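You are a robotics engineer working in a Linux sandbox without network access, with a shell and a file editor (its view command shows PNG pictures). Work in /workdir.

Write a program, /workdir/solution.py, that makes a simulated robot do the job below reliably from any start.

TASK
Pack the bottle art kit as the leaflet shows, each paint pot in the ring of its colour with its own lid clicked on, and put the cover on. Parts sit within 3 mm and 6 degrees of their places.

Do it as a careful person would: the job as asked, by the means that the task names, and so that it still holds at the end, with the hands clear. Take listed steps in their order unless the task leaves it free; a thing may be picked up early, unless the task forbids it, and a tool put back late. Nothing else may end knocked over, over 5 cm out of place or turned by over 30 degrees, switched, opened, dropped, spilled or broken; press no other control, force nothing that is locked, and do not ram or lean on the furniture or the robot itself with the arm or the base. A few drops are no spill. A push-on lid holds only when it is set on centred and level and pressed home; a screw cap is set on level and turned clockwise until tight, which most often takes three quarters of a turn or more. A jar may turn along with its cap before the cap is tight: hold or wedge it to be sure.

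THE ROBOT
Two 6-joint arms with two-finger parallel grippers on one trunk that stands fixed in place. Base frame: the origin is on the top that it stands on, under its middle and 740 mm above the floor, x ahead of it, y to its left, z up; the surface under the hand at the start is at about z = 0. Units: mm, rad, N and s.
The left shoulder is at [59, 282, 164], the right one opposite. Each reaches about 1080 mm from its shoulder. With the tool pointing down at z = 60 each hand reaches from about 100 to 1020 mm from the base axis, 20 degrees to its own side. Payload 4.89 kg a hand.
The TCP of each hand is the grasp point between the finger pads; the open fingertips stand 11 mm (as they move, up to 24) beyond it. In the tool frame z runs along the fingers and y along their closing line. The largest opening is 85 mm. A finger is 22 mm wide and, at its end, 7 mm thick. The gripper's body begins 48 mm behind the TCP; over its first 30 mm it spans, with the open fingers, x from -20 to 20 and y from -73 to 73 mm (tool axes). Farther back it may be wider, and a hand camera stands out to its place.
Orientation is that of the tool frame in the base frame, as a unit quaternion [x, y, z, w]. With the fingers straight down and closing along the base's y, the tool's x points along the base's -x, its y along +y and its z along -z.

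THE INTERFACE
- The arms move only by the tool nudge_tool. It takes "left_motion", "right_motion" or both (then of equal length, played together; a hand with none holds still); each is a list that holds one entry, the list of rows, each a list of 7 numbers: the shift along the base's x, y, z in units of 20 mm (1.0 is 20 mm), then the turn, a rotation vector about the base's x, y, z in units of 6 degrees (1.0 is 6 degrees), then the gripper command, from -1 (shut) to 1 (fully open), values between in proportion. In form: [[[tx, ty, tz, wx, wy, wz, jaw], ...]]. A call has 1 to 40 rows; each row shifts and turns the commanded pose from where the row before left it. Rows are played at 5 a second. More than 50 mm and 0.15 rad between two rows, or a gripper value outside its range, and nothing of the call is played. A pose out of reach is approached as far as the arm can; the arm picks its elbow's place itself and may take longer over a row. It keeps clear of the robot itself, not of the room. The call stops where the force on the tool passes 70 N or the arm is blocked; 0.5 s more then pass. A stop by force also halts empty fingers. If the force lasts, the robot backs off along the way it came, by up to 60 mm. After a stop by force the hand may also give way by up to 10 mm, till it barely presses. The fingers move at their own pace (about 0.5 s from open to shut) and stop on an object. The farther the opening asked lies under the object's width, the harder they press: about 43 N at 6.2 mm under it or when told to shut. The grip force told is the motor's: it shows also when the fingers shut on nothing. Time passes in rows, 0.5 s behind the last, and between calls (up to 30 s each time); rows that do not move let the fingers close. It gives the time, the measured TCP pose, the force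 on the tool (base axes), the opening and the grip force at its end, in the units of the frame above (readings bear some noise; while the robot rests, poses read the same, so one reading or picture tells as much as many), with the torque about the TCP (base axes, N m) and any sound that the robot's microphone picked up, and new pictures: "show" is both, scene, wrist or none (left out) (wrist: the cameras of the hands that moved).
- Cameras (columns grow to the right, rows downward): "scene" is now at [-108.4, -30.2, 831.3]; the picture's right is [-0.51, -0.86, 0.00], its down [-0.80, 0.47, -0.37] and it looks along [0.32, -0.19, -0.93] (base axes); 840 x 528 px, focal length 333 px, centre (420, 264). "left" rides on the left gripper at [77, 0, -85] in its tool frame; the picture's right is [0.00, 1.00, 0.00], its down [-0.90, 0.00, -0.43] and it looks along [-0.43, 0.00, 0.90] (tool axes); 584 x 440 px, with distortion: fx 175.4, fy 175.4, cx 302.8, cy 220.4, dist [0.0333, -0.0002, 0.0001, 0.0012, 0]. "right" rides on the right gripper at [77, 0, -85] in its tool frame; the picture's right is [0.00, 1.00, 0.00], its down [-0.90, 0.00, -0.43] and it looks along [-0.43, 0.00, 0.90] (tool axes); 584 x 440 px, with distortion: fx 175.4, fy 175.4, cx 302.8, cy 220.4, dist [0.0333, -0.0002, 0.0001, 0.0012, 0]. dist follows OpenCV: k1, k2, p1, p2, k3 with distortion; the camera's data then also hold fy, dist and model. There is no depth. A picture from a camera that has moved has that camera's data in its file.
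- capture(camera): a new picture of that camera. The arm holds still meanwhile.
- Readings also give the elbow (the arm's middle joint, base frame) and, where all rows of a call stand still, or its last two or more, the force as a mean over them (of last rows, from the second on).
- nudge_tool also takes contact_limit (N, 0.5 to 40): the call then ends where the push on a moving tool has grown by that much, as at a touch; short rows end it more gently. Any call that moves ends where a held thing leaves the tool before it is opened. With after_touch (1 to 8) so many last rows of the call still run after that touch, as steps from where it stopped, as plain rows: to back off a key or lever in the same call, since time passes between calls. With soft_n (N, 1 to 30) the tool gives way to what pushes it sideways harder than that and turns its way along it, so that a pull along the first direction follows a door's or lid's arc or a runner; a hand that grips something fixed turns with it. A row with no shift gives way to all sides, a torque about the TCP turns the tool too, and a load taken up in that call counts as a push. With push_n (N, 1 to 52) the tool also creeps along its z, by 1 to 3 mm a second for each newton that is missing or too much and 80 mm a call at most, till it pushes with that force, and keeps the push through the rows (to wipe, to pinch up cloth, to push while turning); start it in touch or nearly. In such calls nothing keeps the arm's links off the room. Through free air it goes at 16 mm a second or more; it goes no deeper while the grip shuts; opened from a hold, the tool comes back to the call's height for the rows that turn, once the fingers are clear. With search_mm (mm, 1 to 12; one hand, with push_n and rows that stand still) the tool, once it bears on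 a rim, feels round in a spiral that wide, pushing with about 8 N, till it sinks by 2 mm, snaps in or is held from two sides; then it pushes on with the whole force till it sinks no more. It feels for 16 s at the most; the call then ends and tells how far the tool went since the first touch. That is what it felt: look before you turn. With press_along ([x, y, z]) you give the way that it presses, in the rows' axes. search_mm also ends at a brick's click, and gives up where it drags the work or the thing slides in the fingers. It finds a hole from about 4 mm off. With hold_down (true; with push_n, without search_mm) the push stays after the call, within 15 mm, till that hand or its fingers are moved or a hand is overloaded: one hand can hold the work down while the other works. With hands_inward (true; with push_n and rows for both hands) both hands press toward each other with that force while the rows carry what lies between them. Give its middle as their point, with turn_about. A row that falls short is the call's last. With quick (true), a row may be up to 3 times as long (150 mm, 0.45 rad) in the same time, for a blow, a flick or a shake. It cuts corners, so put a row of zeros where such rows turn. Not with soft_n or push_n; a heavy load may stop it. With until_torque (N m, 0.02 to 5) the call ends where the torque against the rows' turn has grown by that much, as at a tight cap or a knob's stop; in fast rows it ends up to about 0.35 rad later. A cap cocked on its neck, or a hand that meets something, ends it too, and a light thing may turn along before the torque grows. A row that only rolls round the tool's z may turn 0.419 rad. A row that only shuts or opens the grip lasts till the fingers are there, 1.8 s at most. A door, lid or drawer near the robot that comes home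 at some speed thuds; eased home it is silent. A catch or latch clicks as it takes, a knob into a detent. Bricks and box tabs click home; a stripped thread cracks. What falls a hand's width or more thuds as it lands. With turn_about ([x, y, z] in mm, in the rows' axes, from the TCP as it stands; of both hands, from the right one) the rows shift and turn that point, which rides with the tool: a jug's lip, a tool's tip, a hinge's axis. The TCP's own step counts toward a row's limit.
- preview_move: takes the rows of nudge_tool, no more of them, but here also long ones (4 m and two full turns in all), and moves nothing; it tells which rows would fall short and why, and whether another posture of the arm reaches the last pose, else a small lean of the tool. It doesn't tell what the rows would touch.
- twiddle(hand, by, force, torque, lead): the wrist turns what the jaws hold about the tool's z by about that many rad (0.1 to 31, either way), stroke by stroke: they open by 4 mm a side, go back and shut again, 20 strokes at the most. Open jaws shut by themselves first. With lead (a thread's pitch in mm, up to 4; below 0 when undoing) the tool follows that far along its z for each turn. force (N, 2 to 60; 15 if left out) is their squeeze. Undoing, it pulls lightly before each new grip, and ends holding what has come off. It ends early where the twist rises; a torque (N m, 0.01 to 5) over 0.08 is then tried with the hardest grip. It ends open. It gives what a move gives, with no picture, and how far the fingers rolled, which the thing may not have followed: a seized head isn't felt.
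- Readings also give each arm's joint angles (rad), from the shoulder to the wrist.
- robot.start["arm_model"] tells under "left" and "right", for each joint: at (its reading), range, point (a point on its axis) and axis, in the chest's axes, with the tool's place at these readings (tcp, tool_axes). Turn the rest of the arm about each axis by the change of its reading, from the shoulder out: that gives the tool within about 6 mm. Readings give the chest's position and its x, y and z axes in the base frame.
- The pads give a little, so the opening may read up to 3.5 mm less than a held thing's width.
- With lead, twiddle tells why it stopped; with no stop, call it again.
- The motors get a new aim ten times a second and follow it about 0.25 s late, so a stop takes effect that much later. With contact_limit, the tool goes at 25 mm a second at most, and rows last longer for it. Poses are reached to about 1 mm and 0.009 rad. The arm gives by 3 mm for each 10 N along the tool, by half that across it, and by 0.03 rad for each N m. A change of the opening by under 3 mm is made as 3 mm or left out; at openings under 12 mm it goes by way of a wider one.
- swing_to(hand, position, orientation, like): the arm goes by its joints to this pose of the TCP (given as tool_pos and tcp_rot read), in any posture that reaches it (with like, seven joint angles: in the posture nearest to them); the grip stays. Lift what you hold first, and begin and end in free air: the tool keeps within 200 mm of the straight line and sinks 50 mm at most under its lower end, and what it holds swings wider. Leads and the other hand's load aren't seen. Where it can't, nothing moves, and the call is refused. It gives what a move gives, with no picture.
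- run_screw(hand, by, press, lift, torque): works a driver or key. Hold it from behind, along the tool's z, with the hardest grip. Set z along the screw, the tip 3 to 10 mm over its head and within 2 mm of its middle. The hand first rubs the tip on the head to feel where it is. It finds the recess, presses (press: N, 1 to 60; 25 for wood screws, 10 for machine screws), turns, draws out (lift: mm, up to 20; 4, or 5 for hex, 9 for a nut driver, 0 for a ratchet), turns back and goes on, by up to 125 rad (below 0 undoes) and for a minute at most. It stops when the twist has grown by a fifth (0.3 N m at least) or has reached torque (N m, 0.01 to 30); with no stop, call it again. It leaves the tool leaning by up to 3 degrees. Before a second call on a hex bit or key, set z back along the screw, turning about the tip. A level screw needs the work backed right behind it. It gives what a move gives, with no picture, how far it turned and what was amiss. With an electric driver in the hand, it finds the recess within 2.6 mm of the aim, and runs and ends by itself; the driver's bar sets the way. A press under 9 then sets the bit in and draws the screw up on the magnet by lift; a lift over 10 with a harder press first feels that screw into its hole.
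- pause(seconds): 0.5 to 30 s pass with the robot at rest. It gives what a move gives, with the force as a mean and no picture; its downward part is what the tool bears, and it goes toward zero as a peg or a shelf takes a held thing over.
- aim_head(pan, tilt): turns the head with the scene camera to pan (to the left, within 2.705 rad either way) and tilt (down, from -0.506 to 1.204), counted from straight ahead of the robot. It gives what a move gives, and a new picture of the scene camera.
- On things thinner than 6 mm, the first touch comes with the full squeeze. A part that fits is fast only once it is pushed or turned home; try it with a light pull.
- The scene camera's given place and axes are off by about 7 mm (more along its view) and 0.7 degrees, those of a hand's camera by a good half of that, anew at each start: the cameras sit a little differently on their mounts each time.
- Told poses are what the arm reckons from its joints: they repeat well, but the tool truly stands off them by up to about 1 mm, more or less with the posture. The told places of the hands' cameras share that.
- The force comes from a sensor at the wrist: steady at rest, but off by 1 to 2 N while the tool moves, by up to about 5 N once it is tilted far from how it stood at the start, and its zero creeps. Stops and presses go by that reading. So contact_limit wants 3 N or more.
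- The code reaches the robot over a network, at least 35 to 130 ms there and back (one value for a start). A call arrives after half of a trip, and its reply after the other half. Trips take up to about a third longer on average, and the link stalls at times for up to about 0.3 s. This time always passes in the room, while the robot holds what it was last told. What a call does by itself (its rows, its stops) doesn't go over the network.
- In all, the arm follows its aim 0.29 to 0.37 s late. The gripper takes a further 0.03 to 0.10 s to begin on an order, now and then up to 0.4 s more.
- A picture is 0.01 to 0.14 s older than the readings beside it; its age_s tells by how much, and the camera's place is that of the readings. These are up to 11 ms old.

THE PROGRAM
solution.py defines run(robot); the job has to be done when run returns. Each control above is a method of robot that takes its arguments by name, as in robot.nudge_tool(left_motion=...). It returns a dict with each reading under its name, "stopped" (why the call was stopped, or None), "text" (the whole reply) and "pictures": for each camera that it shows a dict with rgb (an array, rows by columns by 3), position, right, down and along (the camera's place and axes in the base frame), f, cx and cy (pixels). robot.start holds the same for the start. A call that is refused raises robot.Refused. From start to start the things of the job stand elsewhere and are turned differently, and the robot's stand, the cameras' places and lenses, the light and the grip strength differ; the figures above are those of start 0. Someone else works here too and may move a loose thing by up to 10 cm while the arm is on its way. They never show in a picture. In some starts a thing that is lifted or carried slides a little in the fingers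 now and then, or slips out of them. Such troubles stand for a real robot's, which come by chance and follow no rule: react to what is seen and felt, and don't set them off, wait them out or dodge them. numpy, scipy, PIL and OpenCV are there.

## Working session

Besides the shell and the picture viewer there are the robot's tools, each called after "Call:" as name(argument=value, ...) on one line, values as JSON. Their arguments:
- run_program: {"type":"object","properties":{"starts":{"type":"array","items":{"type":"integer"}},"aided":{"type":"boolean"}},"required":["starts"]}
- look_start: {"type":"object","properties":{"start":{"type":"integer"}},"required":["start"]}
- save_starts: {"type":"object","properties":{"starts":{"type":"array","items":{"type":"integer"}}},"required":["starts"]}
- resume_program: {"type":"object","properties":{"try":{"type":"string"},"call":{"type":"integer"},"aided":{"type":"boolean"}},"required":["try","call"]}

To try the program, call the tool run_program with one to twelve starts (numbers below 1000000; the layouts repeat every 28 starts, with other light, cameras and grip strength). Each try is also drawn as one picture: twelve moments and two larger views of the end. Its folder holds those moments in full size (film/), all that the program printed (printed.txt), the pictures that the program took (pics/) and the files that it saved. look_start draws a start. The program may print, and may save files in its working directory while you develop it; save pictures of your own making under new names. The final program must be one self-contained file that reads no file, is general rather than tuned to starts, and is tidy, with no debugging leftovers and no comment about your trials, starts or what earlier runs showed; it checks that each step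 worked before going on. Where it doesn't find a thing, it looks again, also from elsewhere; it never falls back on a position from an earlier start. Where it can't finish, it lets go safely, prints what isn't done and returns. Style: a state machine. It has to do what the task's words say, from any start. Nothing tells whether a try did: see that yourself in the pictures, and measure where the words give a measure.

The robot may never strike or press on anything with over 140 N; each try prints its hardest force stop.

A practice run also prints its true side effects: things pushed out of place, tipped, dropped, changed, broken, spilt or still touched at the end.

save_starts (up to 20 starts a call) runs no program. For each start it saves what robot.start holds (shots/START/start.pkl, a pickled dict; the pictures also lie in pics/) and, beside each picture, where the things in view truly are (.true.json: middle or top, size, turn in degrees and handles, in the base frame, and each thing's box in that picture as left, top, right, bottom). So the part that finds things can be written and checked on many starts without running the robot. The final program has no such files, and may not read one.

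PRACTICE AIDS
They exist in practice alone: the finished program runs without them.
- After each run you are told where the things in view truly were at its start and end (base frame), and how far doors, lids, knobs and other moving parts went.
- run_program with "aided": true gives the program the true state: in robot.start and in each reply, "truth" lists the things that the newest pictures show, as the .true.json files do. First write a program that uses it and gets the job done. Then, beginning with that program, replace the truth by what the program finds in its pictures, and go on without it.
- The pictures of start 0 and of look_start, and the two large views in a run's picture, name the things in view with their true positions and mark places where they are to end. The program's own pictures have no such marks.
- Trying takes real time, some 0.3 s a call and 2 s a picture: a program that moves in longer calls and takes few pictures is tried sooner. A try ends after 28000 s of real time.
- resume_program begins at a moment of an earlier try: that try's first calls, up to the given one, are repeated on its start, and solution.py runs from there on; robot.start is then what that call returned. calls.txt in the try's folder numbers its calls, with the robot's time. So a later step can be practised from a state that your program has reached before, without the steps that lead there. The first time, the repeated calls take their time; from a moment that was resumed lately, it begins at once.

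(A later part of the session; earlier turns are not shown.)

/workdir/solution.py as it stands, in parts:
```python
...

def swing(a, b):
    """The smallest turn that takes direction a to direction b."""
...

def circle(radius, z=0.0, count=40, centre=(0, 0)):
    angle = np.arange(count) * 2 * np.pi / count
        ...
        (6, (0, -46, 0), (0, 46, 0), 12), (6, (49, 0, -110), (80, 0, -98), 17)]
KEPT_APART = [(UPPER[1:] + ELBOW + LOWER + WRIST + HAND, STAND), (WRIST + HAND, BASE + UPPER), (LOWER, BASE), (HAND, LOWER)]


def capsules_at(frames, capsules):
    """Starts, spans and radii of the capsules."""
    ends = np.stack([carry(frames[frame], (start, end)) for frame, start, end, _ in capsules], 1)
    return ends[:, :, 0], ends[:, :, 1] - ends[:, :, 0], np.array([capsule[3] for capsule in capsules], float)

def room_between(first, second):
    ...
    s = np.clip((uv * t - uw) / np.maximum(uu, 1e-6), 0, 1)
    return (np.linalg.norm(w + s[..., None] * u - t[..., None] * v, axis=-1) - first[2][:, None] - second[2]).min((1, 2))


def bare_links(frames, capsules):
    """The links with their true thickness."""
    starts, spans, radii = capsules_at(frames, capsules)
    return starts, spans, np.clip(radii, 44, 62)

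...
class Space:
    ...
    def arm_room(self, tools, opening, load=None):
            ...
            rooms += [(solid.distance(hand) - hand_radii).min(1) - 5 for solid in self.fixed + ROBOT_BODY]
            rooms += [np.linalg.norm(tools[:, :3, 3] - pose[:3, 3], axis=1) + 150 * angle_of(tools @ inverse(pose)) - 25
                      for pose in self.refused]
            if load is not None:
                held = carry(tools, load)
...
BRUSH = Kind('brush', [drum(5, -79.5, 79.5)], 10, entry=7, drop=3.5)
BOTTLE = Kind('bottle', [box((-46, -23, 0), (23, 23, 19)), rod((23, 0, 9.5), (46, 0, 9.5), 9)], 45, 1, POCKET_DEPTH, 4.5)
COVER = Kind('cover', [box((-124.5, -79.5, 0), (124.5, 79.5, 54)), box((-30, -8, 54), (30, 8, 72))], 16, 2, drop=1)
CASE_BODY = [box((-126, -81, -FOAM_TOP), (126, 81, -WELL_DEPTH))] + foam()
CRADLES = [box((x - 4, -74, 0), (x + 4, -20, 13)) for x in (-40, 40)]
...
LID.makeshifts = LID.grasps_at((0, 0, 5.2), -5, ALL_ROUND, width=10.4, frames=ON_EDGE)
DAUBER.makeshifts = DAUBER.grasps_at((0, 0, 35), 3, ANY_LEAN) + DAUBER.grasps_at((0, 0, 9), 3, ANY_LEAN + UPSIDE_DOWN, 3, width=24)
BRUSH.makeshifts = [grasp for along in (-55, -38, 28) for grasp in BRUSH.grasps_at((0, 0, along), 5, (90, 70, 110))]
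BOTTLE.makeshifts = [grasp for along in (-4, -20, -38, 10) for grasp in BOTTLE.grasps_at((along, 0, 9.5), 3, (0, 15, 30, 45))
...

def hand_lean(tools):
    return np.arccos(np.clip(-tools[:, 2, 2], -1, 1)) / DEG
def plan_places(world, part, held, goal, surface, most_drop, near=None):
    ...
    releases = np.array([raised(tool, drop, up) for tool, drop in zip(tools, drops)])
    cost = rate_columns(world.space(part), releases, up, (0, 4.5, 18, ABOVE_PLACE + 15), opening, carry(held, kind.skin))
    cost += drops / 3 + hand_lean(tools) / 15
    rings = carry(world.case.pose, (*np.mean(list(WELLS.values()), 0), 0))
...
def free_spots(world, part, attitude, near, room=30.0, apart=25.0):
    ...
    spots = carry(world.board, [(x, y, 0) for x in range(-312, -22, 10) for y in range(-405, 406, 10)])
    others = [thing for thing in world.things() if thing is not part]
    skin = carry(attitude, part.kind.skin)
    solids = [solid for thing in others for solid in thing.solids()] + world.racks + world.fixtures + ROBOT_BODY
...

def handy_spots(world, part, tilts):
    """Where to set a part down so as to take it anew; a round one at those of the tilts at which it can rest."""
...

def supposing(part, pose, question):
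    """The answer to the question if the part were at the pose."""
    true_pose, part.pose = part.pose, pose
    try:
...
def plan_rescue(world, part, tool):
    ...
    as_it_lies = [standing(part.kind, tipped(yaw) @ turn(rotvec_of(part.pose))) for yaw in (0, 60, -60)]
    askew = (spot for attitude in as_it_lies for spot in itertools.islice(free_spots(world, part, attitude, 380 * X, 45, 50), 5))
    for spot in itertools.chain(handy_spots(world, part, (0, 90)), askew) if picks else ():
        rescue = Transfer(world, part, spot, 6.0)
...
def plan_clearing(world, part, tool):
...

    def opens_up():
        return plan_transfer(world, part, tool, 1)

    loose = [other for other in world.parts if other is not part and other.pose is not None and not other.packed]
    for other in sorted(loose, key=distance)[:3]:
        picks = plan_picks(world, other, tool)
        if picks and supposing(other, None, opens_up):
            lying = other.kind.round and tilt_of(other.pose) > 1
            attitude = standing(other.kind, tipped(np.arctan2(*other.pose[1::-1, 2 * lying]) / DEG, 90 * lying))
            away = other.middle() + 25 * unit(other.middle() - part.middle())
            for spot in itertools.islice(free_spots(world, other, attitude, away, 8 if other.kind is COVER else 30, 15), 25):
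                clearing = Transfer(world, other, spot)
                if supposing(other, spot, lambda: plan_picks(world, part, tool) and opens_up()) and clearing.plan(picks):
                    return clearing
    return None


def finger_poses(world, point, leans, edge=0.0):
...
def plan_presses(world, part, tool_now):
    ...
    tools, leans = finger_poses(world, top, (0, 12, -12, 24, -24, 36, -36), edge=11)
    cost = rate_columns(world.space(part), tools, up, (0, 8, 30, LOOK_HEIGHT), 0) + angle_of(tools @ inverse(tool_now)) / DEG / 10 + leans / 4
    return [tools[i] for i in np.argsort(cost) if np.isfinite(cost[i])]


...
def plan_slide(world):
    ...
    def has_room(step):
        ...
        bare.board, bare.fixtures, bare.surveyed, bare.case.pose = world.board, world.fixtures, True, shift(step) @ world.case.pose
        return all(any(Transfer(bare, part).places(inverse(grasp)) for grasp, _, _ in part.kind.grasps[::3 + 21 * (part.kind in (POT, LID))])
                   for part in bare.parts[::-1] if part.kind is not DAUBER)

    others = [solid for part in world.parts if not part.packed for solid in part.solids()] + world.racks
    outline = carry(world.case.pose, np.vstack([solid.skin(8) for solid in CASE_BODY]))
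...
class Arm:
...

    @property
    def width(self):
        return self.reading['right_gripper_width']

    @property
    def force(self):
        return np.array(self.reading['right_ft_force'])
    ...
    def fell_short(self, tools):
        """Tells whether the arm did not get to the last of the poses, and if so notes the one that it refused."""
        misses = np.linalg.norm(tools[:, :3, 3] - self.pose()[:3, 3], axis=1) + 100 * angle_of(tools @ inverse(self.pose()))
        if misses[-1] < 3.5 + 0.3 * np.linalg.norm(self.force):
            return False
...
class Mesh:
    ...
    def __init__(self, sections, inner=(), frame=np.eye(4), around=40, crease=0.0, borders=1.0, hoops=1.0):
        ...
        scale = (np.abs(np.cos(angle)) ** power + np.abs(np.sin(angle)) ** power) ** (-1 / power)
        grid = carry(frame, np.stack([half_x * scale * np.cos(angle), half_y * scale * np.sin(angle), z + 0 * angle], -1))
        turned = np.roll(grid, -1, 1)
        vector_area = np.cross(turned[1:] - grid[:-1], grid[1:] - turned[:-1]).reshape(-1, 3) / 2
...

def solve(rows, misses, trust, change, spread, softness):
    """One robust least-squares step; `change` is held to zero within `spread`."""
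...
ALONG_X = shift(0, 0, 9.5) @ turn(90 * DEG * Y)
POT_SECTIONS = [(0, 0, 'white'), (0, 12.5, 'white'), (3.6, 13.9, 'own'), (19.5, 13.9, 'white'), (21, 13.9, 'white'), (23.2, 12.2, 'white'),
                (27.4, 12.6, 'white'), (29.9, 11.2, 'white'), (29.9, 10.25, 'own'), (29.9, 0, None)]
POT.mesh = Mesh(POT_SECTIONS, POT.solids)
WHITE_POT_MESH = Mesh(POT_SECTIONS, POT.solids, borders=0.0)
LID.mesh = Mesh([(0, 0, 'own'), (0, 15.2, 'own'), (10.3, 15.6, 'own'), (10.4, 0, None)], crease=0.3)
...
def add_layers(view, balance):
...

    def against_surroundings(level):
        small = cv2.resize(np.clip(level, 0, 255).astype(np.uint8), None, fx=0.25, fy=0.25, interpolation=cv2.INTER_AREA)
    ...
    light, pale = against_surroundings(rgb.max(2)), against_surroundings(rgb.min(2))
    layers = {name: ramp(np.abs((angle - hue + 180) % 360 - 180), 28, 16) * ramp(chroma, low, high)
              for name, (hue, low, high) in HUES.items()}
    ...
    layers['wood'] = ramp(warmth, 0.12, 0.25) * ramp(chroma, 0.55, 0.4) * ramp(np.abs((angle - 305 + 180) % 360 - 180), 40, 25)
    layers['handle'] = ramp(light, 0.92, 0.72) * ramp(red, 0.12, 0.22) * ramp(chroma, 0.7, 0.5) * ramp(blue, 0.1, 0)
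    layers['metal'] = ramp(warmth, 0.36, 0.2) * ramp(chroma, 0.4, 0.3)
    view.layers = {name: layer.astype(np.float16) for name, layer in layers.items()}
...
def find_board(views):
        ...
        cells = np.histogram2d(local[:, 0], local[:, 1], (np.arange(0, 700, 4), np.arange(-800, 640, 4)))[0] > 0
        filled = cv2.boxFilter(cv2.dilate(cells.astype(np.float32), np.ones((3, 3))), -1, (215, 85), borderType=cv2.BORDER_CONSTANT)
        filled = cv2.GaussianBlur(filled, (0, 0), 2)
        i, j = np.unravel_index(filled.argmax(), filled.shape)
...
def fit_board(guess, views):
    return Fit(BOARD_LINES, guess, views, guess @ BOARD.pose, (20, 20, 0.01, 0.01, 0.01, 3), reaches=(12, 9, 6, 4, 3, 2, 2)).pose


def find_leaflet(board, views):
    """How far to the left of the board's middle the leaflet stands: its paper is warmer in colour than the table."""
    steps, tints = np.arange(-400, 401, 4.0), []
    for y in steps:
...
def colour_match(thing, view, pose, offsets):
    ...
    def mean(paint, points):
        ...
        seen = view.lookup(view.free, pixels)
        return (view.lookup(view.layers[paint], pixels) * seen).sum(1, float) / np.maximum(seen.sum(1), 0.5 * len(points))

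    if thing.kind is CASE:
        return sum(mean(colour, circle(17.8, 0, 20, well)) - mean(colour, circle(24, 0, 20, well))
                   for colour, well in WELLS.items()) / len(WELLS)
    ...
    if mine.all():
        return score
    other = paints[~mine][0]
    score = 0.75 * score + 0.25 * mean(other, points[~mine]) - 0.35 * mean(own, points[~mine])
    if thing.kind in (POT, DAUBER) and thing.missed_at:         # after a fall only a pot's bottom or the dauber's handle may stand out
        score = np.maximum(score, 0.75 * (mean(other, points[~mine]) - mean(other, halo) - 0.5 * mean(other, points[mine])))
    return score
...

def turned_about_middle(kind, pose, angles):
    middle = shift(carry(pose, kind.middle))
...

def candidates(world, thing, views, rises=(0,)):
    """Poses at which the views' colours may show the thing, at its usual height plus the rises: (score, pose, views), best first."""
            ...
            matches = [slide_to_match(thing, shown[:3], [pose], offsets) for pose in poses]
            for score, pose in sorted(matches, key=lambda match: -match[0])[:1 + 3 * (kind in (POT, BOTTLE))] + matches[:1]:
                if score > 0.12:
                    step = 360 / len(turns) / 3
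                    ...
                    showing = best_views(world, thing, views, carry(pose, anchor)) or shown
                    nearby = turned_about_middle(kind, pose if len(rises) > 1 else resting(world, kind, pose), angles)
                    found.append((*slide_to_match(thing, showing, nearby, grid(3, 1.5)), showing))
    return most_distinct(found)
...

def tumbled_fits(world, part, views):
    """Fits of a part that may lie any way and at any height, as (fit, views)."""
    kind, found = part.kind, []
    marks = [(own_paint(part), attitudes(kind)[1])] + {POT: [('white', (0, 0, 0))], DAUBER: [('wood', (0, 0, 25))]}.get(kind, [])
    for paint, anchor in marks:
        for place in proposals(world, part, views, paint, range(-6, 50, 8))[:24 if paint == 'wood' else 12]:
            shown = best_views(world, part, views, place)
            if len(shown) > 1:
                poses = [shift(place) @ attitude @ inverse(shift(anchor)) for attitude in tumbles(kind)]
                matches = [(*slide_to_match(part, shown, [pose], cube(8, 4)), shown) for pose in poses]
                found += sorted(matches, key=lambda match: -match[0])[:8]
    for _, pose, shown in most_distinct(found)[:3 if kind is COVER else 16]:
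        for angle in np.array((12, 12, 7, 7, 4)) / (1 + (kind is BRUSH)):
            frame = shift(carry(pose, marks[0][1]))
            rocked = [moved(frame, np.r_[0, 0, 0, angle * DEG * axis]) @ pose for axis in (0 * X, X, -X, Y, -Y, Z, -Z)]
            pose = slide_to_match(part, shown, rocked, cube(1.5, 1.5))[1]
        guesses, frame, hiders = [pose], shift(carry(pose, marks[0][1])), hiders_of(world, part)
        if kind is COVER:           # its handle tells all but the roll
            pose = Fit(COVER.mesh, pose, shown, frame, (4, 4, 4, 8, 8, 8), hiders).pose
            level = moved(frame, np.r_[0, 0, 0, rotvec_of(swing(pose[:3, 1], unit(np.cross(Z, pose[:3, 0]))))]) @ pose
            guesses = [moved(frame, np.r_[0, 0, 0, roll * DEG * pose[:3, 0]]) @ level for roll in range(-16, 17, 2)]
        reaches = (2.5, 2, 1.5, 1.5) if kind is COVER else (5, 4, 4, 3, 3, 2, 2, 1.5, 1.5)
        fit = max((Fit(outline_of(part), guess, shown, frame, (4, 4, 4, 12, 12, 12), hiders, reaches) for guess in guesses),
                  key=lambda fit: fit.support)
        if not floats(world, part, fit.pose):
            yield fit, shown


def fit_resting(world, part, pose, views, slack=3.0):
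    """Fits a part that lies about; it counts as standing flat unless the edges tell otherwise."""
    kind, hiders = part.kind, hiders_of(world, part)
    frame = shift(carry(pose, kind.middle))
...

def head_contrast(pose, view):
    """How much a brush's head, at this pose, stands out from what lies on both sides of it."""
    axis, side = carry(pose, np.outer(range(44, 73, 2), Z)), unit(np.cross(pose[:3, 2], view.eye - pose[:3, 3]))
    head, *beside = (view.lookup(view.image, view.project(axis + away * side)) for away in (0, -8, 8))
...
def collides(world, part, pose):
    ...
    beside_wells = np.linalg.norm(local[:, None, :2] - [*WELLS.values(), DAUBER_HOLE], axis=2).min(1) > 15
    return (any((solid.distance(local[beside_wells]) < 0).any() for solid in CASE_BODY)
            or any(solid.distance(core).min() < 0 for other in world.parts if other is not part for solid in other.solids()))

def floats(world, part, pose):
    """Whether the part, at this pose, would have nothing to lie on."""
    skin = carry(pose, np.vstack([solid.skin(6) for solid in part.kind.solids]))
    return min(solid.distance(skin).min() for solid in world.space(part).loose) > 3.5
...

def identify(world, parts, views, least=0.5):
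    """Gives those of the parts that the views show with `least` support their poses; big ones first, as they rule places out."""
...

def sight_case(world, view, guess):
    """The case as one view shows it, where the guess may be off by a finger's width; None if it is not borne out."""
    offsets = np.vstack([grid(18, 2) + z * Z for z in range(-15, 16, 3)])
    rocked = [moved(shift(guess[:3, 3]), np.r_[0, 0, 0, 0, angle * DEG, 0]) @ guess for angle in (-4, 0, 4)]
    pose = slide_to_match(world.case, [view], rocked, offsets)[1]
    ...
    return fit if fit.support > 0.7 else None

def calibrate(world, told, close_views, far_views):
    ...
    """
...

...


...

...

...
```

```bash
cd /workdir && cat > e.py <<'E'
from ed import *
between('p1','KEPT_APART = [','\n\n\ndef capsules_at','''KEPT_APART = [(UPPER[1:] + ELBOW + LOWER + WRIST + HAND, STAND), (WRIST + HAND, BASE + UPPER),
              (LOWER, BASE), (HAND, LOWER)]''')
between('p1','    return (np.linalg.norm(w + s','\n\n\ndef bare_links','''    between_axes = np.linalg.norm(w + s[..., None] * u - t[..., None] * v, axis=-1)
    return (between_axes - first[2][:, None] - second[2]).min((1, 2))''')
between('p2',"BOTTLE = Kind(","COVER = Kind(",'''BOTTLE = Kind('bottle', [box((-46, -23, 0), (23, 23, 19)), rod((23, 0, 9.5), (46, 0, 9.5), 9)], 45,
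              spins=1, entry=POCKET_DEPTH, drop=4.5)
''')
sub('p2',"box((-30, -8, 54), (30, 8, 72))], 16, 2, drop=1)","box((-30, -8, 54), (30, 8, 72))], 16,\n             spins=2, drop=1)")
between('p2',"DAUBER.makeshifts =","BRUSH.makeshifts",'''DAUBER.makeshifts = (DAUBER.grasps_at((0, 0, 35), 3, ANY_LEAN)
                     + DAUBER.grasps_at((0, 0, 9), 3, ANY_LEAN + UPSIDE_DOWN, 3, width=24))
''')
between('p3',"    cost = rate_columns(world.space(part), releases","    cost += drops / 3",'''    heights = (0, 4.5, 18, ABOVE_PLACE + 15)
    cost = rate_columns(world.space(part), releases, up, heights, opening, carry(held, kind.skin))
''')
between('p3',"def handy_spots(","\n\ndef supposing",'''def roomy_spots(world, part, attitude, near):
    return itertools.islice(free_spots(world, part, attitude, near, room=45, apart=50), 5)


def handy_spots(world, part, tilts):
    """Where to set a part down so as to take it anew; a round one at those of the tilts at which it can rest."""
    kind, near = part.kind, np.array([300.0, part.pose[1, 3] / 2, 0])
    if kind is COVER:
        turns, near = [tipped(yaw_of(part.pose) / DEG + 30 * k) for k in (0, 1, -1, 3)], np.array([420.0, -400, 0])
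    elif kind is BOTTLE:
        turns = [tipped(90 * k) for k in range(4)]
    else:
        lid_tilts = (0, 90, 180) if tilt_of(part.pose) > 60 * DEG else (0,)
        possible = {BRUSH: (90,), DAUBER: (0, 90), LID: lid_tilts}.get(kind, tilts)
        turns = [tipped(90 * k, tilt) for tilt in tilts if tilt in possible for k in range(4 if tilt == 90 else 1)]
    for turned in turns:
        yield from roomy_spots(world, part, standing(kind, turned), near)
''')
between('p3',"    askew = (spot","    for spot in itertools.chain",'''    askew = (spot for attitude in as_it_lies for spot in roomy_spots(world, part, attitude, 380 * X))
''')
between('p3',"    def opens_up():","    return None\n\n\ndef finger_poses",'''    def opens_up():
        return plan_picks(world, part, tool) and plan_transfer(world, part, tool, 1)

    loose = [other for other in world.parts if other is not part and other.pose is not None and not other.packed]
    for other in sorted(loose, key=distance)[:3]:
        picks = plan_picks(world, other, tool)
        if picks and supposing(other, None, opens_up):
            lying = other.kind.round and tilt_of(other.pose) > 1
            heading = other.pose[:2, 2 if lying else 0]
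            attitude = standing(other.kind, tipped(np.arctan2(heading[1], heading[0]) / DEG, 90 * lying))
            away = other.middle() + 25 * unit(other.middle() - part.middle())
            spots = free_spots(world, other, attitude, away, room=8 if other.kind is COVER else 30, apart=15)
            for spot in itertools.islice(spots, 25):
                clearing = Transfer(world, other, spot)
                if supposing(other, spot, opens_up) and clearing.plan(picks):
                    return clearing
''')
between('p3',"    cost = rate_columns(world.space(part), tools, up, (0, 8, 30","    return [tools[i]",'''    cost = rate_columns(world.space(part), tools, up, (0, 8, 30, LOOK_HEIGHT), 0)
    cost += angle_of(tools @ inverse(tool_now)) / DEG / 10 + leans / 4
''')
between('p3',"        return all(any(Transfer(bare","\n    others = [",'''        return all(any(Transfer(bare, part).places(inverse(grasp))
                       for grasp, _, _ in part.kind.grasps[::24 if part.kind in (POT, LID) else 3])
                   for part in bare.parts[::-1] if part.kind is not DAUBER)
''')
between('p4',"        misses = np.linalg.norm(","        if misses[-1]",'''        misses = mismatch(tools, self.pose(), 100)
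''')
sub('p1','''def circle(radius''','''def mismatch(poses, pose, lever):
    """How far each of the poses is from the given one; a turn counts as the way that it makes at the lever's end."""
    return np.linalg.norm(poses[:, :3, 3] - pose[:3, 3], axis=1) + lever * angle_of(poses @ inverse(pose))


def circle(radius''')
between('p1',"            rooms += [np.linalg.norm(tools[:, :3, 3] - pose[:3, 3]","            if load is not None:",'''            rooms += [mismatch(tools, pose, 150) - 25 for pose in self.refused]
''')
between('p5',"        grid = carry(frame,","        turned = np.roll",'''        local = np.stack([half_x * scale * np.cos(angle), half_y * scale * np.sin(angle), z + 0 * angle], -1)
        grid = carry(frame, local)
''')
between('p5',"POT_SECTIONS = [","POT.mesh =",'''POT_SECTIONS = [(0, 0, 'white'), (0, 12.5, 'white'), (3.6, 13.9, 'own'), (19.5, 13.9, 'white'), (21, 13.9, 'white'),
                (23.2, 12.2, 'white'), (27.4, 12.6, 'white'), (29.9, 11.2, 'white'), (29.9, 10.25, 'own'),
                (29.9, 0, None)]
''')
between('p6',"    layers = {name: ramp(np.abs(","    layers['handle']",'''    layers = {name: ramp(off_hue(hue), 28, 16) * ramp(chroma, low, high) for name, (hue, low, high) in HUES.items()}
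    dull = ramp(chroma, 0.4, 0.3)
    layers['white'] = ramp(pale, 1.05, 1.35) * ramp(chroma, 0.3, 0.15)
    layers['black'] = ramp(light, 0.62, 0.42) * ramp(chroma, 0.35, 0.2)
    layers['sponge'] = ramp(light, 0.8, 0.6) * ramp(light, 0.2, 0.32) * ramp(warmth, 0.38, 0.22) * dull
    layers['wood'] = ramp(warmth, 0.12, 0.25) * ramp(chroma, 0.55, 0.4) * ramp(off_hue(305), 40, 25)
''')
sub('p6',"ramp(warmth, 0.36, 0.2) * ramp(chroma, 0.4, 0.3)","ramp(warmth, 0.36, 0.2) * dull")
sub('p6',"    def against_surroundings(level):",'''    def off_hue(hue):
        return np.abs((angle - hue + 180) % 360 - 180)

    def against_surroundings(level):''')
between('p6',"        filled = cv2.boxFilter(","        filled = cv2.GaussianBlur",'''        cells = cv2.dilate(cells.astype(np.float32), np.ones((3, 3)))
        filled = cv2.boxFilter(cells, -1, (215, 85), borderType=cv2.BORDER_CONSTANT)
''')
between('p6',"    return Fit(BOARD_LINES","\n\ndef find_leaflet",'''    spread, reaches = (20, 20, 0.01, 0.01, 0.01, 3), (12, 9, 6, 4, 3, 2, 2)
    return Fit(BOARD_LINES, guess, views, guess @ BOARD.pose, spread, reaches=reaches).pose
''')
between('p6',"        return (view.lookup(view.layers[paint],","\n    if thing.kind is CASE",'''        total = (view.lookup(view.layers[paint], pixels) * seen).sum(1, float)
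        return total / np.maximum(seen.sum(1), 0.5 * len(points))
''')
between('p6',"        score = np.maximum(score,","    return score\n\n\ndef attitudes",'''        by_rest = mean(other, points[~mine]) - mean(other, halo) - 0.5 * mean(other, points[mine])
        score = np.maximum(score, 0.75 * by_rest)
''')
between('p6',"            for score, pose in sorted(matches,","                if score > 0.12",'''            best = sorted(matches, key=lambda match: -match[0])[:4 if kind in (POT, BOTTLE) else 1]
            for score, pose in best + matches[:1]:
''')
between('p6',"def tumbled_fits(","\n\ndef fit_resting",'''def tumbled_fits(world, part, views):
    """Fits of a part that may lie any way and at any height, as (fit, views)."""
    kind, found, core = part.kind, [], attitudes(part.kind)[1]
    other_marks = {POT: [('white', (0, 0, 0))], DAUBER: [('wood', (0, 0, 25))]}.get(kind, [])
    for paint, anchor in [(own_paint(part), core)] + other_marks:
        for place in proposals(world, part, views, paint, range(-6, 50, 8))[:24 if paint == 'wood' else 12]:
            shown = best_views(world, part, views, place)
            if len(shown) > 1:
                poses = [shift(place) @ attitude @ inverse(shift(anchor)) for attitude in tumbles(kind)]
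                matches = [(*slide_to_match(part, shown, [pose], cube(8, 4)), shown) for pose in poses]
                found += sorted(matches, key=lambda match: -match[0])[:8]
    hiders = hiders_of(world, part)
    for _, pose, shown in most_distinct(found)[:3 if kind is COVER else 16]:
        for angle in (6, 6, 3.5, 3.5, 2) if kind is BRUSH else (12, 12, 7, 7, 4):
            rocked = [pivoted(pose, carry(pose, core), angle * DEG * axis) for axis in (0 * X, X, -X, Y, -Y, Z, -Z)]
            pose = slide_to_match(part, shown, rocked, cube(1.5, 1.5))[1]
        pivot = carry(pose, core)
        guesses, reaches = [pose], (5, 4, 4, 3, 3, 2, 2, 1.5, 1.5)
        if kind is COVER:           # its handle tells all but the roll
            pose = Fit(COVER.mesh, pose, shown, shift(pivot), (4, 4, 4, 8, 8, 8), hiders).pose
            level = pivoted(pose, pivot, rotvec_of(swing(pose[:3, 1], unit(np.cross(Z, pose[:3, 0])))))
            guesses = [pivoted(level, pivot, roll * DEG * pose[:3, 0]) for roll in range(-16, 17, 2)]
            reaches = (2.5, 2, 1.5, 1.5)
        fits = [Fit(outline_of(part), guess, shown, shift(pivot), (4, 4, 4, 12, 12, 12), hiders, reaches)
                for guess in guesses]
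        fit = max(fits, key=lambda fit: fit.support)
        if not floats(world, part, fit.pose):
            yield fit, shown
''')
sub('p1','''def swing(a, b):''','''def pivoted(pose, point, rotvec):
    """The pose, turned about a point."""
    return shift(point) @ turn(rotvec) @ shift(-point) @ pose


def swing(a, b):''')
between('p6',"def turned_about_middle(","def candidates(","")
sub('p6',"                    nearby = turned_about_middle(kind, pose if len(rises) > 1 else resting(world, kind, pose), angles)\n",
'''                    pose = pose if len(rises) > 1 else resting(world, kind, pose)
                    nearby = [pivoted(pose, carry(pose, kind.middle), angle * DEG * Z) for angle in angles]
''')
sub('p6',"[moved(shift(guess[:3, 3]), np.r_[0, 0, 0, 0, angle * DEG, 0]) @ guess for angle in (-4, 0, 4)]","[pivoted(guess, guess[:3, 3], angle * DEG * Y) for angle in (-4, 0, 4)]")
sub('p6',"[moved(frame, np.r_[0, 0, 0, 0, angle * DEG, 0]) @ pose for angle in angles]","[pivoted(pose, frame[:3, 3], angle * DEG * frame[:3, 1]) for angle in angles]")
between('p6',"def fit_resting(","\n\ndef head_contrast",'''def fit_resting(world, part, pose, views):
    """Fits a part that lies about; it counts as standing flat unless the edges tell otherwise."""
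    kind, shape, hiders = part.kind, outline_of(part), hiders_of(world, part)
    lean = {LID: 15, COVER: 2, BRUSH: 2, BOTTLE: 4}.get(kind, 6)
    frame = shift(carry(pose, kind.middle))
    fit = Fit(shape, pose, views, frame, (3, 3, 3, lean, lean, 6), hiders, (4, 3, 3, 2, 2, 1.5, 1.5))
    if kind is not BRUSH and tilt_of(fit.pose) < 50 * DEG:
        middle = carry(fit.pose, kind.middle)
        level = resting(world, kind, pivoted(fit.pose, middle, rotvec_of(swing(fit.pose[:3, 2], Z))))
        flat = Fit(shape, level, views, shift(middle), (3, 3, 0.4, 0.01, 0.01, 0.01 if kind.round else 6), hiders)
        cannot_lean_so = kind in (POT, DAUBER) and tilt_of(fit.pose) < 12 * DEG
        if cannot_lean_so or flat.support > fit.support - (0.03 if kind is COVER else 0.08):
            return flat
    return fit
''')
between('p6',"    return (any((solid.distance(local[beside_wells])","\n\ndef floats",'''    others = [solid for other in world.parts if other is not part for solid in other.solids()]
    return (any((solid.distance(local[beside_wells]) < 0).any() for solid in CASE_BODY)
            or any(solid.distance(core).min() < 0 for solid in others))
''')
between('p6',"def identify(","\n\ndef sight_case",'''# A pose at which a part may be: how well the colours and the edges bear it out, and whether it is a seat of the case.
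Offer = namedtuple('Offer', 'colour support part pose seated')


def loose_offers(world, part, views):
    found = candidates(world, part, views, (0, -RACK_HEIGHT) if part.kind is BRUSH else (0,))
    found = found[:24 if part.colour == 'white' else 8]
    fits = [(fit_resting(world, part, pose, shown), shown, 0.0) for _, pose, shown in found]
    if part.missed_at:
        fits += [(fit, shown, 0.08) for fit, shown in tumbled_fits(world, part, views)]
    for fit, shown, handicap in fits:
        pose = fit.pose
        if part.kind is BRUSH:
            pose = max(pose, pose @ HANDLE_REVERSED, key=lambda way: sum(head_contrast(way, view) for view in shown))
        doubts = sum(np.linalg.norm(carry(pose, part.kind.middle) - place) < 10 for place in part.missed_at)
        yield Offer(colour_score(part, shown, pose), fit.support - handicap - 0.1 * min(doubts, 2), part, pose, False)


def seated_offers(world, part, views):
    for seat in seats(world, part):
        shown = best_views(world, part, views, carry(seat, part.kind.middle) + 10 * Z)
        if shown:
            fit = fit_seated(world, part, seat, shown)
            if part.kind is POT or part.kind is LID and part.colour != 'white':
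                yield Offer(0.7 * fills_seat(part, shown, fit.pose), fit.support, part, fit.pose, True)
            else:
                yield Offer(colour_score(part, shown, fit.pose) + 0.3, fit.support - 0.15, part, fit.pose, True)


def identify(world, parts, views, least=0.5):
    """Gives the parts that the views show with `least` support their poses; big ones first: they rule places out."""
    for kinds in ((COVER,), (BOTTLE, BRUSH), (POT, LID), (DAUBER,)):
        offers = []
        for part in (part for part in parts if part.kind in kinds):
            offers += loose_offers(world, part, views)
            if world.surveyed:
                offers += seated_offers(world, part, views)
        world.offers += offers  #DBG
        for colour, support, part, pose, seated in sorted(offers, key=lambda each: -each.colour - 1.5 * each.support):
            if part.pose is None and colour > 0.2 and support > least and (seated or not collides(world, part, pose)):
                part.pose = pose
                LOG('found', str(part), colour, support, part.middle(), 'tilt', tilt_of(pose) / DEG, seated, TRUE(part))  #DBG
''')
sub('p6',"def candidates(",'''def colour_score(thing, views, pose):
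    return slide_to_match(thing, views, [pose], np.zeros((1, 3)))[0]


def candidates(''')
sub('p6','''    colour = slide_to_match(part, [view], [fit.pose], grid(0, 1))[0]
    return fit.support + colour / 2 > 0.62, fit''','''    return fit.support + colour_score(part, [view], fit.pose) / 2 > 0.62, fit''')
between('p6',"    fit = Fit(CASE_LINES, pose, [view], pose, (4, 4, 6, 3, 3, 3),","    return fit if fit.support > 0.7",'''    fit = fit_case(world, view, pose, (4, 4, 6, 3, 3, 3), (3, 3, 2.5, 2.5, 2, 2, 1.5, 1.5))
''')
sub('p6',"def sight_case(",'''def fit_case(world, view, guess, spread, reaches):
    return Fit(CASE_LINES, guess, [view], guess, spread, hiders_of(world, world.case), reaches)


def sight_case(''')
between('p6',"        fit = view.sees(carry(guess,","        if fit:",'''        fit = view.sees(rings).sum() >= 4 and sight_case(world, view, guess)
''')
sub('p6',"    guess, sights = world.case.pose, []\n","    guess, sights = world.case.pose, []\n    rings = carry(guess, [(*well, 0) for well in WELLS.values()])\n")
between('p6',"    hiders = hiders_of(world, case)\n","        for other in (rocked",'''    fit = fit_case(world, view, case.pose, (1.5, 1.5, 1, 1, 1, 1), (2.5, 2, 1.5, 1.5))
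    if fit.support < least + 0.15:          # it may have rocked on the board's edge, or been pushed
        rocked = fit_case(world, view, case.pose, (4, 4, 6, 3, 3, 3), (5, 4, 3, 3, 2.5, 2, 1.5, 1.5))
''')
between('p6',"            slides = np.array([(x, 0, z)","        self.dbg = firm",'''            steps = np.array([(x, 0, z) for x in range(-2 * play, 2 * play + 1) for z in range(-8, 13)])
            slides = steps @ frame[:3, :3].T
            angles = [angle for angle in SWINGS if part.kind.round or abs(angle) < 10]
            swung = [pivoted(pose, frame[:3, 3], angle * DEG * frame[:3, 1]) for angle in angles]
            scores = np.array([edge_match(view, self.outline, each, slides) for each in swung])
            scores += 0.3 * np.array([colour_match(part, view, each, slides) for each in swung])
            scores -= 0.025 * np.abs(steps[:, 0]) / play
            guesses = [shift(slides[row.argmax()]) @ each for row, each in zip(scores, swung)]
            guesses = [pose, guesses[0]] + [guesses[i] for i in np.argsort(-scores.max(1))[:2] if i]
            spread, reaches = (0.4 * play, 0.2, 2, 0.2, 2, 0.6), (2.5, 2, 1.5, 1.5)
            slid = max((Fit(self.outline, each, [view], frame, spread, hiders, reaches) for each in guesses), key=merit)
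''')
# job
between('p7',"        view = View(self.robot.capture(","        add_layers(view, self.balance)\n        DUMP",'''        picture = self.robot.capture(camera='right')['pictures']['right']
        view = View(picture, self.arm.pose(), self.arm.width, self.mount)
''')
between('p7',"        routes = (plan_route(","        return next(filter",'''        margins = [12] if sag < 3 else [12 + sag, 12 + sag / 2, 12]
        routes = (plan_route(space, self.arm.pose(), goal, self.hold.width, load, margin) for margin in margins)
''')
between('p7',"        if sideways < 2.6 + 2 * (part.home","            if part.home or upward",'''        most_sideways = 4.6 if part.home and part.kind is LID else 2.6
        if sideways < most_sideways and upward < part.kind.entry - (1 if part.home else 3) and angle < 5:
''')
between('p7',"        views = self.look_from(carry(world.case.pose, [(-50","        if not [view for view",'''        halves = carry(world.case.pose, [(-50, 0, 0), (50, 0, 0)])
        views = self.look_from(halves[:, :2], SEARCH_HEIGHT, self.arm.yaw)
''')
sub('p7',"        world.surveyed, yaw = False, yaw_of(self.arm.pose() @ DOWN.T)\n","        world.surveyed, yaw = False, self.arm.yaw\n")
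sub('p4','''    @property
    def width(self):''','''    @property
    def yaw(self):
        return yaw_of(self.pose() @ DOWN.T)

    @property
    def width(self):''')
between('p7',"        if arm.feel([(raised(tool, 40, pick.along), 5)","            arm.withdraw(40, pick.along)",'''        way_down = [(raised(tool, 40, pick.along), 5), (raised(tool, 6, pick.along), 5), (tool, 2)]
        if arm.feel(way_down, TOUCH + 1) and gap(arm.pose(), tool) > 2:
''')
sub('p7',"            self.world.refused += [tool] * (self.tries[part, 'met'] > 1)\n","            if self.tries[part, 'met'] > 1:\n                self.world.refused.append(tool)\n")
between('p7',"        upward = np.isfinite(rate_columns(","        return self.carry\n\n    def carry",'''        upward = is_free(self.world.space(part), tool, Z, (8, 18, 35, LOOK_HEIGHT), pick.width)
        arm.withdraw(LOOK_HEIGHT, Z if upward else pick.along)
''')
sub('p7',"        free = np.isfinite(rate_columns(world.space(part), tool[None], pick.along, (0, 4.5, 18, 35), pick.opening)[0])\n",
 "        free = is_free(world.space(part), tool, pick.along, (0, 4.5, 18, 35), pick.opening)\n")
sub('p3',"def hand_lean(",'''def is_free(space, tool, along, heights, opening):
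    return np.isfinite(rate_columns(space, tool[None], along, heights, opening)[0])


def hand_lean(''')
between('p7',"        arm.feel([(raised(tool, ABOVE_PLACE - 6, up), 5)] *","            self.look_at_load(seated=True)",'''        heights = (entry + 4,) if self.tries['insert'] else (ABOVE_PLACE - 6, entry + 4)
        arm.feel([(raised(tool, height, up), 5) for height in heights], TOUCH + 1)
        self.look_at_load()
        aim = self.aim()
        if aim:
            tool, drop, up = aim
            tool, end = tool @ shift(*BESIDE[self.tries['insert']], 0), drop if drop else -1.2
            stages = (entry + 3.5, 0.8), (max(entry - 3, end + 1), 1.2), (end, 1.6)
            arm.feel([(raised(tool, height, up), step) for height, step in stages], TOUCH)
''')
sub('p7',"if self.tries['insert'] >= 8:","if self.tries['insert'] == len(BESIDE):")
sub('p7',"MOST_TRIES, MOST_SETBACKS","BESIDE = [(0, 0), (0, 0), (0.8, 0), (-0.8, 0), (0, 0.8), (0, -0.8), (1.6, 0), (-1.6, 0)]     # aims at a seat, try by try\nMOST_TRIES, MOST_SETBACKS")
between('p7',"        goal = transfer.goal()\n","        if part.kind is LID and transfer.spot is None",'''        goals = [transfer.goal()] if part.kind.round else [transfer.goal() @ spin for spin in part.kind.spins]
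        part.pose = min(goals, key=lambda goal: angle_of(goal @ inverse(pose)))
''')
between('p7',"        proud = carry(inverse(","        part.home = arm.heard_click if",'''        fingers = carry(inverse(world.case.pose) @ arm.pose(), hand_balls(0)[:, :3])
        proud = fingers[:, 2].min() - carry(part.place, part.kind.skin)[:, 2].max()
''')
sub('p7',"        world.note_racks() if not self.tries['transfer'] else None\n","        if not self.tries['transfer']:\n            world.note_racks()\n")
E
python3 e.py && python3 wrap.py; python3 build.py final; awk 'length>120' solution.py; grep -n 'moved(' solution.py; sed -n '/^class Job/,$p' solution.py | sed -n '1,215p'
```

```text
p7 13 BESIDE = [(0, 0), (0, 0), (0.8, 0), (-0.8, 0), (0, 0.8), (0, -0.8), (1.6, 0), (-1.6, 0)]     # aims at a seat, try by try
BESIDE = [(0, 0), (0, 0), (0.8, 0), (-0.8, 0), (0, 0.8), (0, -0.8), (1.6, 0), (-1.6, 0)]     # aims at a seat, try by try
1213:def moved(frame, change):
1245:            self.pose = moved(frame, self.change) @ guess
class Job:
    def __init__(self, robot):
        self.robot, self.world = robot, World()
        self.arm = Arm(robot, self.world.refused)
        self.mount = self.told_mount = told_mount(robot.start['pictures']['right'], self.arm.pose())
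        self.balance = np.ones(3, np.float32)
        self.views = []             # of the survey
        self.part = None            # the part in work
        self.transfer = None
        self.hold = None            # of the part in the hand
        self.last_seen = {}         # where lost things were
        self.tries = Counter()
        self.audited = False

    # -- helpers
    def count(self, key, most, problem):
        self.tries[key] += 1
        if self.tries[key] > most:
            raise Stuck(problem)

    def set_mount(self, mount):
        self.mount = mount
        for view in self.views:
            view.set_mount(mount)

    def look(self):
        picture = self.robot.capture(camera='right')['pictures']['right']
        view = View(picture, self.arm.pose(), self.arm.width, self.mount)
        add_layers(view, self.balance)
        return view

    def route(self, goal):
        if self.hold is None:
            return plan_route(self.world.space(), self.arm.pose(), goal, max(self.arm.opening, self.arm.width))
        space, load = self.world.space(self.part), carry(self.hold.pose, self.part.kind.skin)
        sag = 0.3 * max(np.abs(load[:, 0]).max() - 30, 0)       # of a long part's ends, should it swing
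        margins = [12] if sag < 3 else [12 + sag, 12 + sag / 2, 12]
        routes = (plan_route(space, self.arm.pose(), goal, self.hold.width, load, margin) for margin in margins)
        return next(filter(None, routes), None)

    def go(self, goals):
        """Goes to the first of the goals to which a way is free, and returns its number, or None."""
        for number, goal in enumerate(goals):
            legs = self.route(goal)
            if legs:
                self.arm.follow(legs, 40 if self.hold is None else 28)
                return number
        return None

    def look_from(self, places, height, yaw=0.0):
        """Views from above those of the places that can be reached, with the hand turned to about that yaw."""
        views = []
        self.arm.opening = FULL_OPENING
        for x, y in places:
            tools = np.array([shift(x, y, height) @ turn((yaw + more * DEG) * Z) @ DOWN @ shift(-CAMERA_AT[0], 0, 0)
                              for more in (0, 30, -30, 60, -60, 90, -90, 135, -135, 180)])
            if self.go(tools[self.world.space().arm_room(tools, FULL_OPENING) > 0][:3]) is not None:
                views.append(self.look())
        return views

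    def lose(self, thing):
        self.last_seen[thing] = thing.middle()
        thing.missed_at.append(thing.middle())
        if thing is not self.world.case:
            thing.pose, thing.packed = None, False

    def holding(self):
        return self.hold is not None and abs(self.arm.width - self.hold.width) < 3.5

    def look_at_load(self, seated=False):
        """Measures the held part and, in the same picture, the place that it is to go to."""
        if not self.holding():
            raise Trouble(f'the {self.part} slipped out of the fingers')
        view = self.look()
        seen = self.hold.measure(view, seated)
        self.part.pose = view.tool @ self.hold.pose
        doubtful = not seated and (not seen or self.hold.has_slid() and self.part.kind.round)
        if doubtful and self.transfer.spot is None and self.tries[self.part, 'anew'] < 3:
            self.tries[self.part, 'anew'] += 1
            self.tries['aside'] += 1
            raise Trouble(f'the {self.part} has shifted between the fingers')
        if self.transfer.spot is None and not track_case(self.world, view, self.part.kind is COVER):
            self.lose(self.world.case)
            raise Trouble('the case is not where it was')

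    # -- states: finding things
    def park(self):
        self.look_from(SURVEY[:1], SURVEY_HEIGHT)
        self.arm.park_left()
        return self.survey

    def survey(self):
        """Finds the board and the case. The case's seeming height tells roughly how far the camera is off."""
        self.count('survey', 3, 'the board and the case are not found')
        world, again = self.world, self.tries['survey'] > 1
        self.mount = self.told_mount
        self.views = self.look_from(SURVEY + OUTSKIRTS * again, SURVEY_HEIGHT, 0.5 * again)
        self.balance = colour_balance(self.views)
        for view in self.views:
            add_layers(view, self.balance)
        for rises in (range(-20, 21, 10), (0,)):
            board = find_board(self.views)
            if board is None:
                return self.survey
            world.set_board(board, find_leaflet(board, self.views))
            found = candidates(world, world.case, self.views, rises)
            if not found:
                return self.survey
            world.case.pose = found[0][1]
            rise = world.case.pose[2, 3] - BOARD_TOP - FOAM_TOP
            if abs(rise) < 5:
                break
            self.set_mount(self.mount @ shift(0, 0, rise / self.mount[2, 2]))
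        return self.check_camera

    def check_camera(self):
        """Looks at the case's rings with the wrist rolled four ways, and so learns how the camera sits."""
        world, close = self.world, []
        middle = carry(world.case.pose, (-40, 25, 0))
        joints = joints_for((shift(max(middle[0], 150), max(middle[1], -180), SEARCH_HEIGHT) @ DOWN)[None])
        for roll in (-120, -40, 40, 120):
            joints[0, 5] = roll * DEG
            if self.go(link_frames(joints)[-1]) is not None:
                close.append(self.look())
        found = calibrate(world, self.mount, close, self.views)
        if found is None:
            return self.survey
        mount, world.case.pose = found
        self.set_mount(mount)
        board = fit_board(world.board, self.views)
        world.set_board(board, find_leaflet(board, self.views))
        identify(world, world.parts, self.views)
        world.note_racks()
        world.surveyed = all(part.pose is not None for part in world.parts)
        self.views = []
        return self.choose

    def search(self):
        """Looks for what is missing: around where it was, then all over the table, then from other sides."""
        world = self.world
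        missing = [part for part in world.parts if part.pose is None]
        self.count('search', 4, 'not found: ' + ', '.join(map(str, missing or self.last_seen)))
        world.surveyed, yaw = False, self.arm.yaw
        if self.tries['search'] == 1 and self.last_seen:
            views = []
            for place in self.last_seen.values():
                if not best_views(world, world.case, views, place)[2:]:
                    views += self.look_from(circle(65, 0, 4, place)[:, :2], SEARCH_HEIGHT + 10, yaw)
        else:
            views = self.look_from(SURVEY + OUTSKIRTS, SURVEY_HEIGHT, (0.5, 0, -0.5, 1)[self.tries['search'] - 1])
        world.surveyed = True
        if world.case in self.last_seen and not self.refind_case(views):
            return self.search
        identify(world, missing, views, 0.6 if self.tries['search'] == 1 else 0.5)
        if not self.tries['transfer']:
            world.note_racks()
        self.last_seen = {thing: place for thing, place in self.last_seen.items() if thing.pose is None}
        if any(part.pose is None for part in missing):
            return self.search
        self.tries['search'] = 0
        return self.choose

    def refind_case(self, views):
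        world = self.world
        guesses = [(world.case.pose, best_views(world, world.case, views, world.case.pose[:3, 3]))]
        for pose, shown in guesses + [found[1:] for found in candidates(world, world.case, views)[:3]]:
            before = world.case.pose
            world.set_case(pose)
            if any(track_case(world, view) for view in shown):
                return True
            world.set_case(before)
        return False

    # -- states: deciding
    def choose(self):
        """Takes up the leaflet's next step."""
        world = self.world
        if self.last_seen or any(part.pose is None for part in world.parts):
            return self.search
        part = self.part = next((part for part in world.parts if not part.packed), None)
        if part is None:
            return self.finish
        sideways, upward, angle = world.offset(part)
        most_sideways = 4.6 if part.home and part.kind is LID else 2.6
        if sideways < most_sideways and upward < part.kind.entry - (1 if part.home else 3) and angle < 5:
            if part.home or upward < 2.2 and part.kind is not LID:
                part.pose, part.packed = raised(part.pose, -upward), True
                return self.choose
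            if self.tries[part, 'press'] < 2:
                return self.press
        self.count(part, MOST_TRIES, f'the {part} does not go into its place')
        if not self.tries['transfer'] and self.tries['slide'] < 2 and plan_slide(world) is not None:
            return self.slide_case
        planners = [plan_transfer, plan_clearing, plan_rescue]
        if part.kind is COVER and not self.audited:
            if sideways > 155:
                return self.audit
            if part.missed_at:          # it fell on the kit: set it aside first, so as to look the kit over
                planners.insert(0, plan_rescue)
        self.transfer = next(filter(None, (plan(world, part, self.arm.pose()) for plan in planners)), None)
        if self.transfer is None:
            self.count((part, 'room'), 2, f'the hand has no room to take the {part} to its place')
            self.lose(part)
            return self.search
        self.part = self.transfer.part
        return self.approach

    def audit(self):
        """Before the cover goes on: is everything still in its place?"""
        world = self.world
        halves = carry(world.case.pose, [(-50, 0, 0), (50, 0, 0)])
        views = self.look_from(halves[:, :2], SEARCH_HEIGHT, self.arm.yaw)
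        if not [view for view in views if track_case(world, view)]:
            self.lose(world.case)
            return self.search
```

```bash
cd /workdir && cat > e.py <<'E'
from ed import *
between('p5',"def moved(","def solve(","")
sub('p5',"moved(frame, self.change) @ guess","frame @ motion(self.change) @ inverse(frame) @ guess")
sub('p7',"BESIDE = [(0, 0), (0, 0), (0.8, 0), (-0.8, 0), (0, 0.8), (0, -0.8), (1.6, 0), (-1.6, 0)]     # aims at a seat, try by try\nMOST_TRIES, MOST_SETBACKS = 14, 25\n",
"MOST_TRIES, MOST_SETBACKS = 14, 25\n# How far beside a seat's middle to aim, one attempt after the other.\nBESIDE = [(0, 0), (0, 0), (0.8, 0), (-0.8, 0), (0, 0.8), (0, -0.8), (1.6, 0), (-1.6, 0)]\n")
E
python3 e.py; cat >> devlib.py <<'E'
def moved(frame, change): return frame @ motion(change) @ inverse(frame)
E
python3 build.py final; awk 'length>120' solution.py; python3 - <<'E'
import ast,re,collections,builtins
s=open('solution.py').read(); t=ast.parse(s)
import symtable
g=set(dir(builtins))|{x.get_name() for x in symtable.symtable(s,'s','exec').get_symbols() if x.is_assigned() or x.is_imported() or x.is_namespace()}
def walk(tb):
    for x in tb.get_symbols():
        if x.is_global() and x.is_referenced() and x.get_name() not in g: print('undefined',tb.get_name(),x.get_name())
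    for c in tb.get_children(): walk(c)
walk(symtable.symtable(s,'s','exec'))
names=collections.Counter(re.findall(r'[A-Za-z_]\w*',s))
print([d for d in g-set(dir(builtins)) if names[d]<2])
E
(timeout 500 python3 t_plan.py 0 '[1,4,6,12,18,26]' > a.txt 2>&1 & timeout 500 python3 t_plan.py 0 '[3,7,11,13,19,23]' > b.txt 2>&1; wait); cat a.txt b.txt | cut -c1-220; head -c 1500 b_drop.py
```

```text
['run']
1 12s SLIDE [30.  0.  0.]
4 14s yelp l15/15 o18 c5/3
6 16s clec l0/0 o18 c0/4 [ 370. -369.   45.]->[ 397. -372.   45.] | orab l30/15 o10 c6/2
12 12s 
18 15s whip l0/0 o18 c8/2 [137. -10.  14.]->[295.  -4.  23.] | whip l60/30 o18 c12/4
26 11s 
3 12s 
7 12s 
11 21s redp l0/0 o18 c8/2 [148.  70.  14.]->[305.  36.  23.] | redp l45/45 o18 c8/5 [305.  36.  23.]->[295.  16.  24.]
13 11s 
19 18s whip l45/45 o18 c9/4 [139. 201.  14.]->[295.  96.  24.] | redp l33/60 o10 c16/6 [135. 136.  14.]->[305.  66.  24.]
23 20s yelp l15/11 o18 c5/3 | purb l15/18 o18 c6/3

_run=run
_carry=Job.carry
def _dropping(self):
    rng=_RNG; part=self.part
    i=self.world.parts.index(part)
    if self.transfer.spot is None and not self.tries[part,'dropped'] and i>=_FIRST and self.holding():
        self.tries[part,'dropped']=1
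        if rng.random()<(_P if part.kind is not COVER else 0.7):
            ways=self.transfer.places(self.hold.pose)
            if ways:
                for _ in range(8):
                    xy=carry(self.world.case.pose,(rng.uniform(-120,120),rng.uniform(-75,75),0))
                    tool=raised(ways[0][1],ABOVE_PLACE+8)
                    if rng.random()<0.6 or part.kind is COVER:
                        u=rng.uniform(0.1,0.9); xy=(1-u)*self.arm.pose()[:3,3]+u*tool[:3,3]; tool[2,3]=max(tool[2,3],self.arm.pose()[2,3])+10
                    mid=carry(tool@self.hold.pose,part.kind.middle)
                    tool=shift((xy-mid)*(1,1,0))@tool
                    if self.go([tool]) is not None:
                        self.arm.set_opening(part.kind.width+12)
                        LOG('DROPPED',REC.n,str(part),carry(inverse(self.world.case.pose),xy))
                        raise Trouble(f'test drop of the {part}')
    return _carry(self)
Job.carry=_dropping
MOST_SETBACKS=60
def run(robot):
    global REC,_RNG,_FIRST,_P
    _RNG=np.random.default_rng(int(robot.start['pictures']['right']['rgb'].sum()))
    _FIRST=int(_RNG.choice(FIRSTS)); _P=0.3
    REC=Recorder(robot)
    _run(REC)
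FIRSTS=[0]
```

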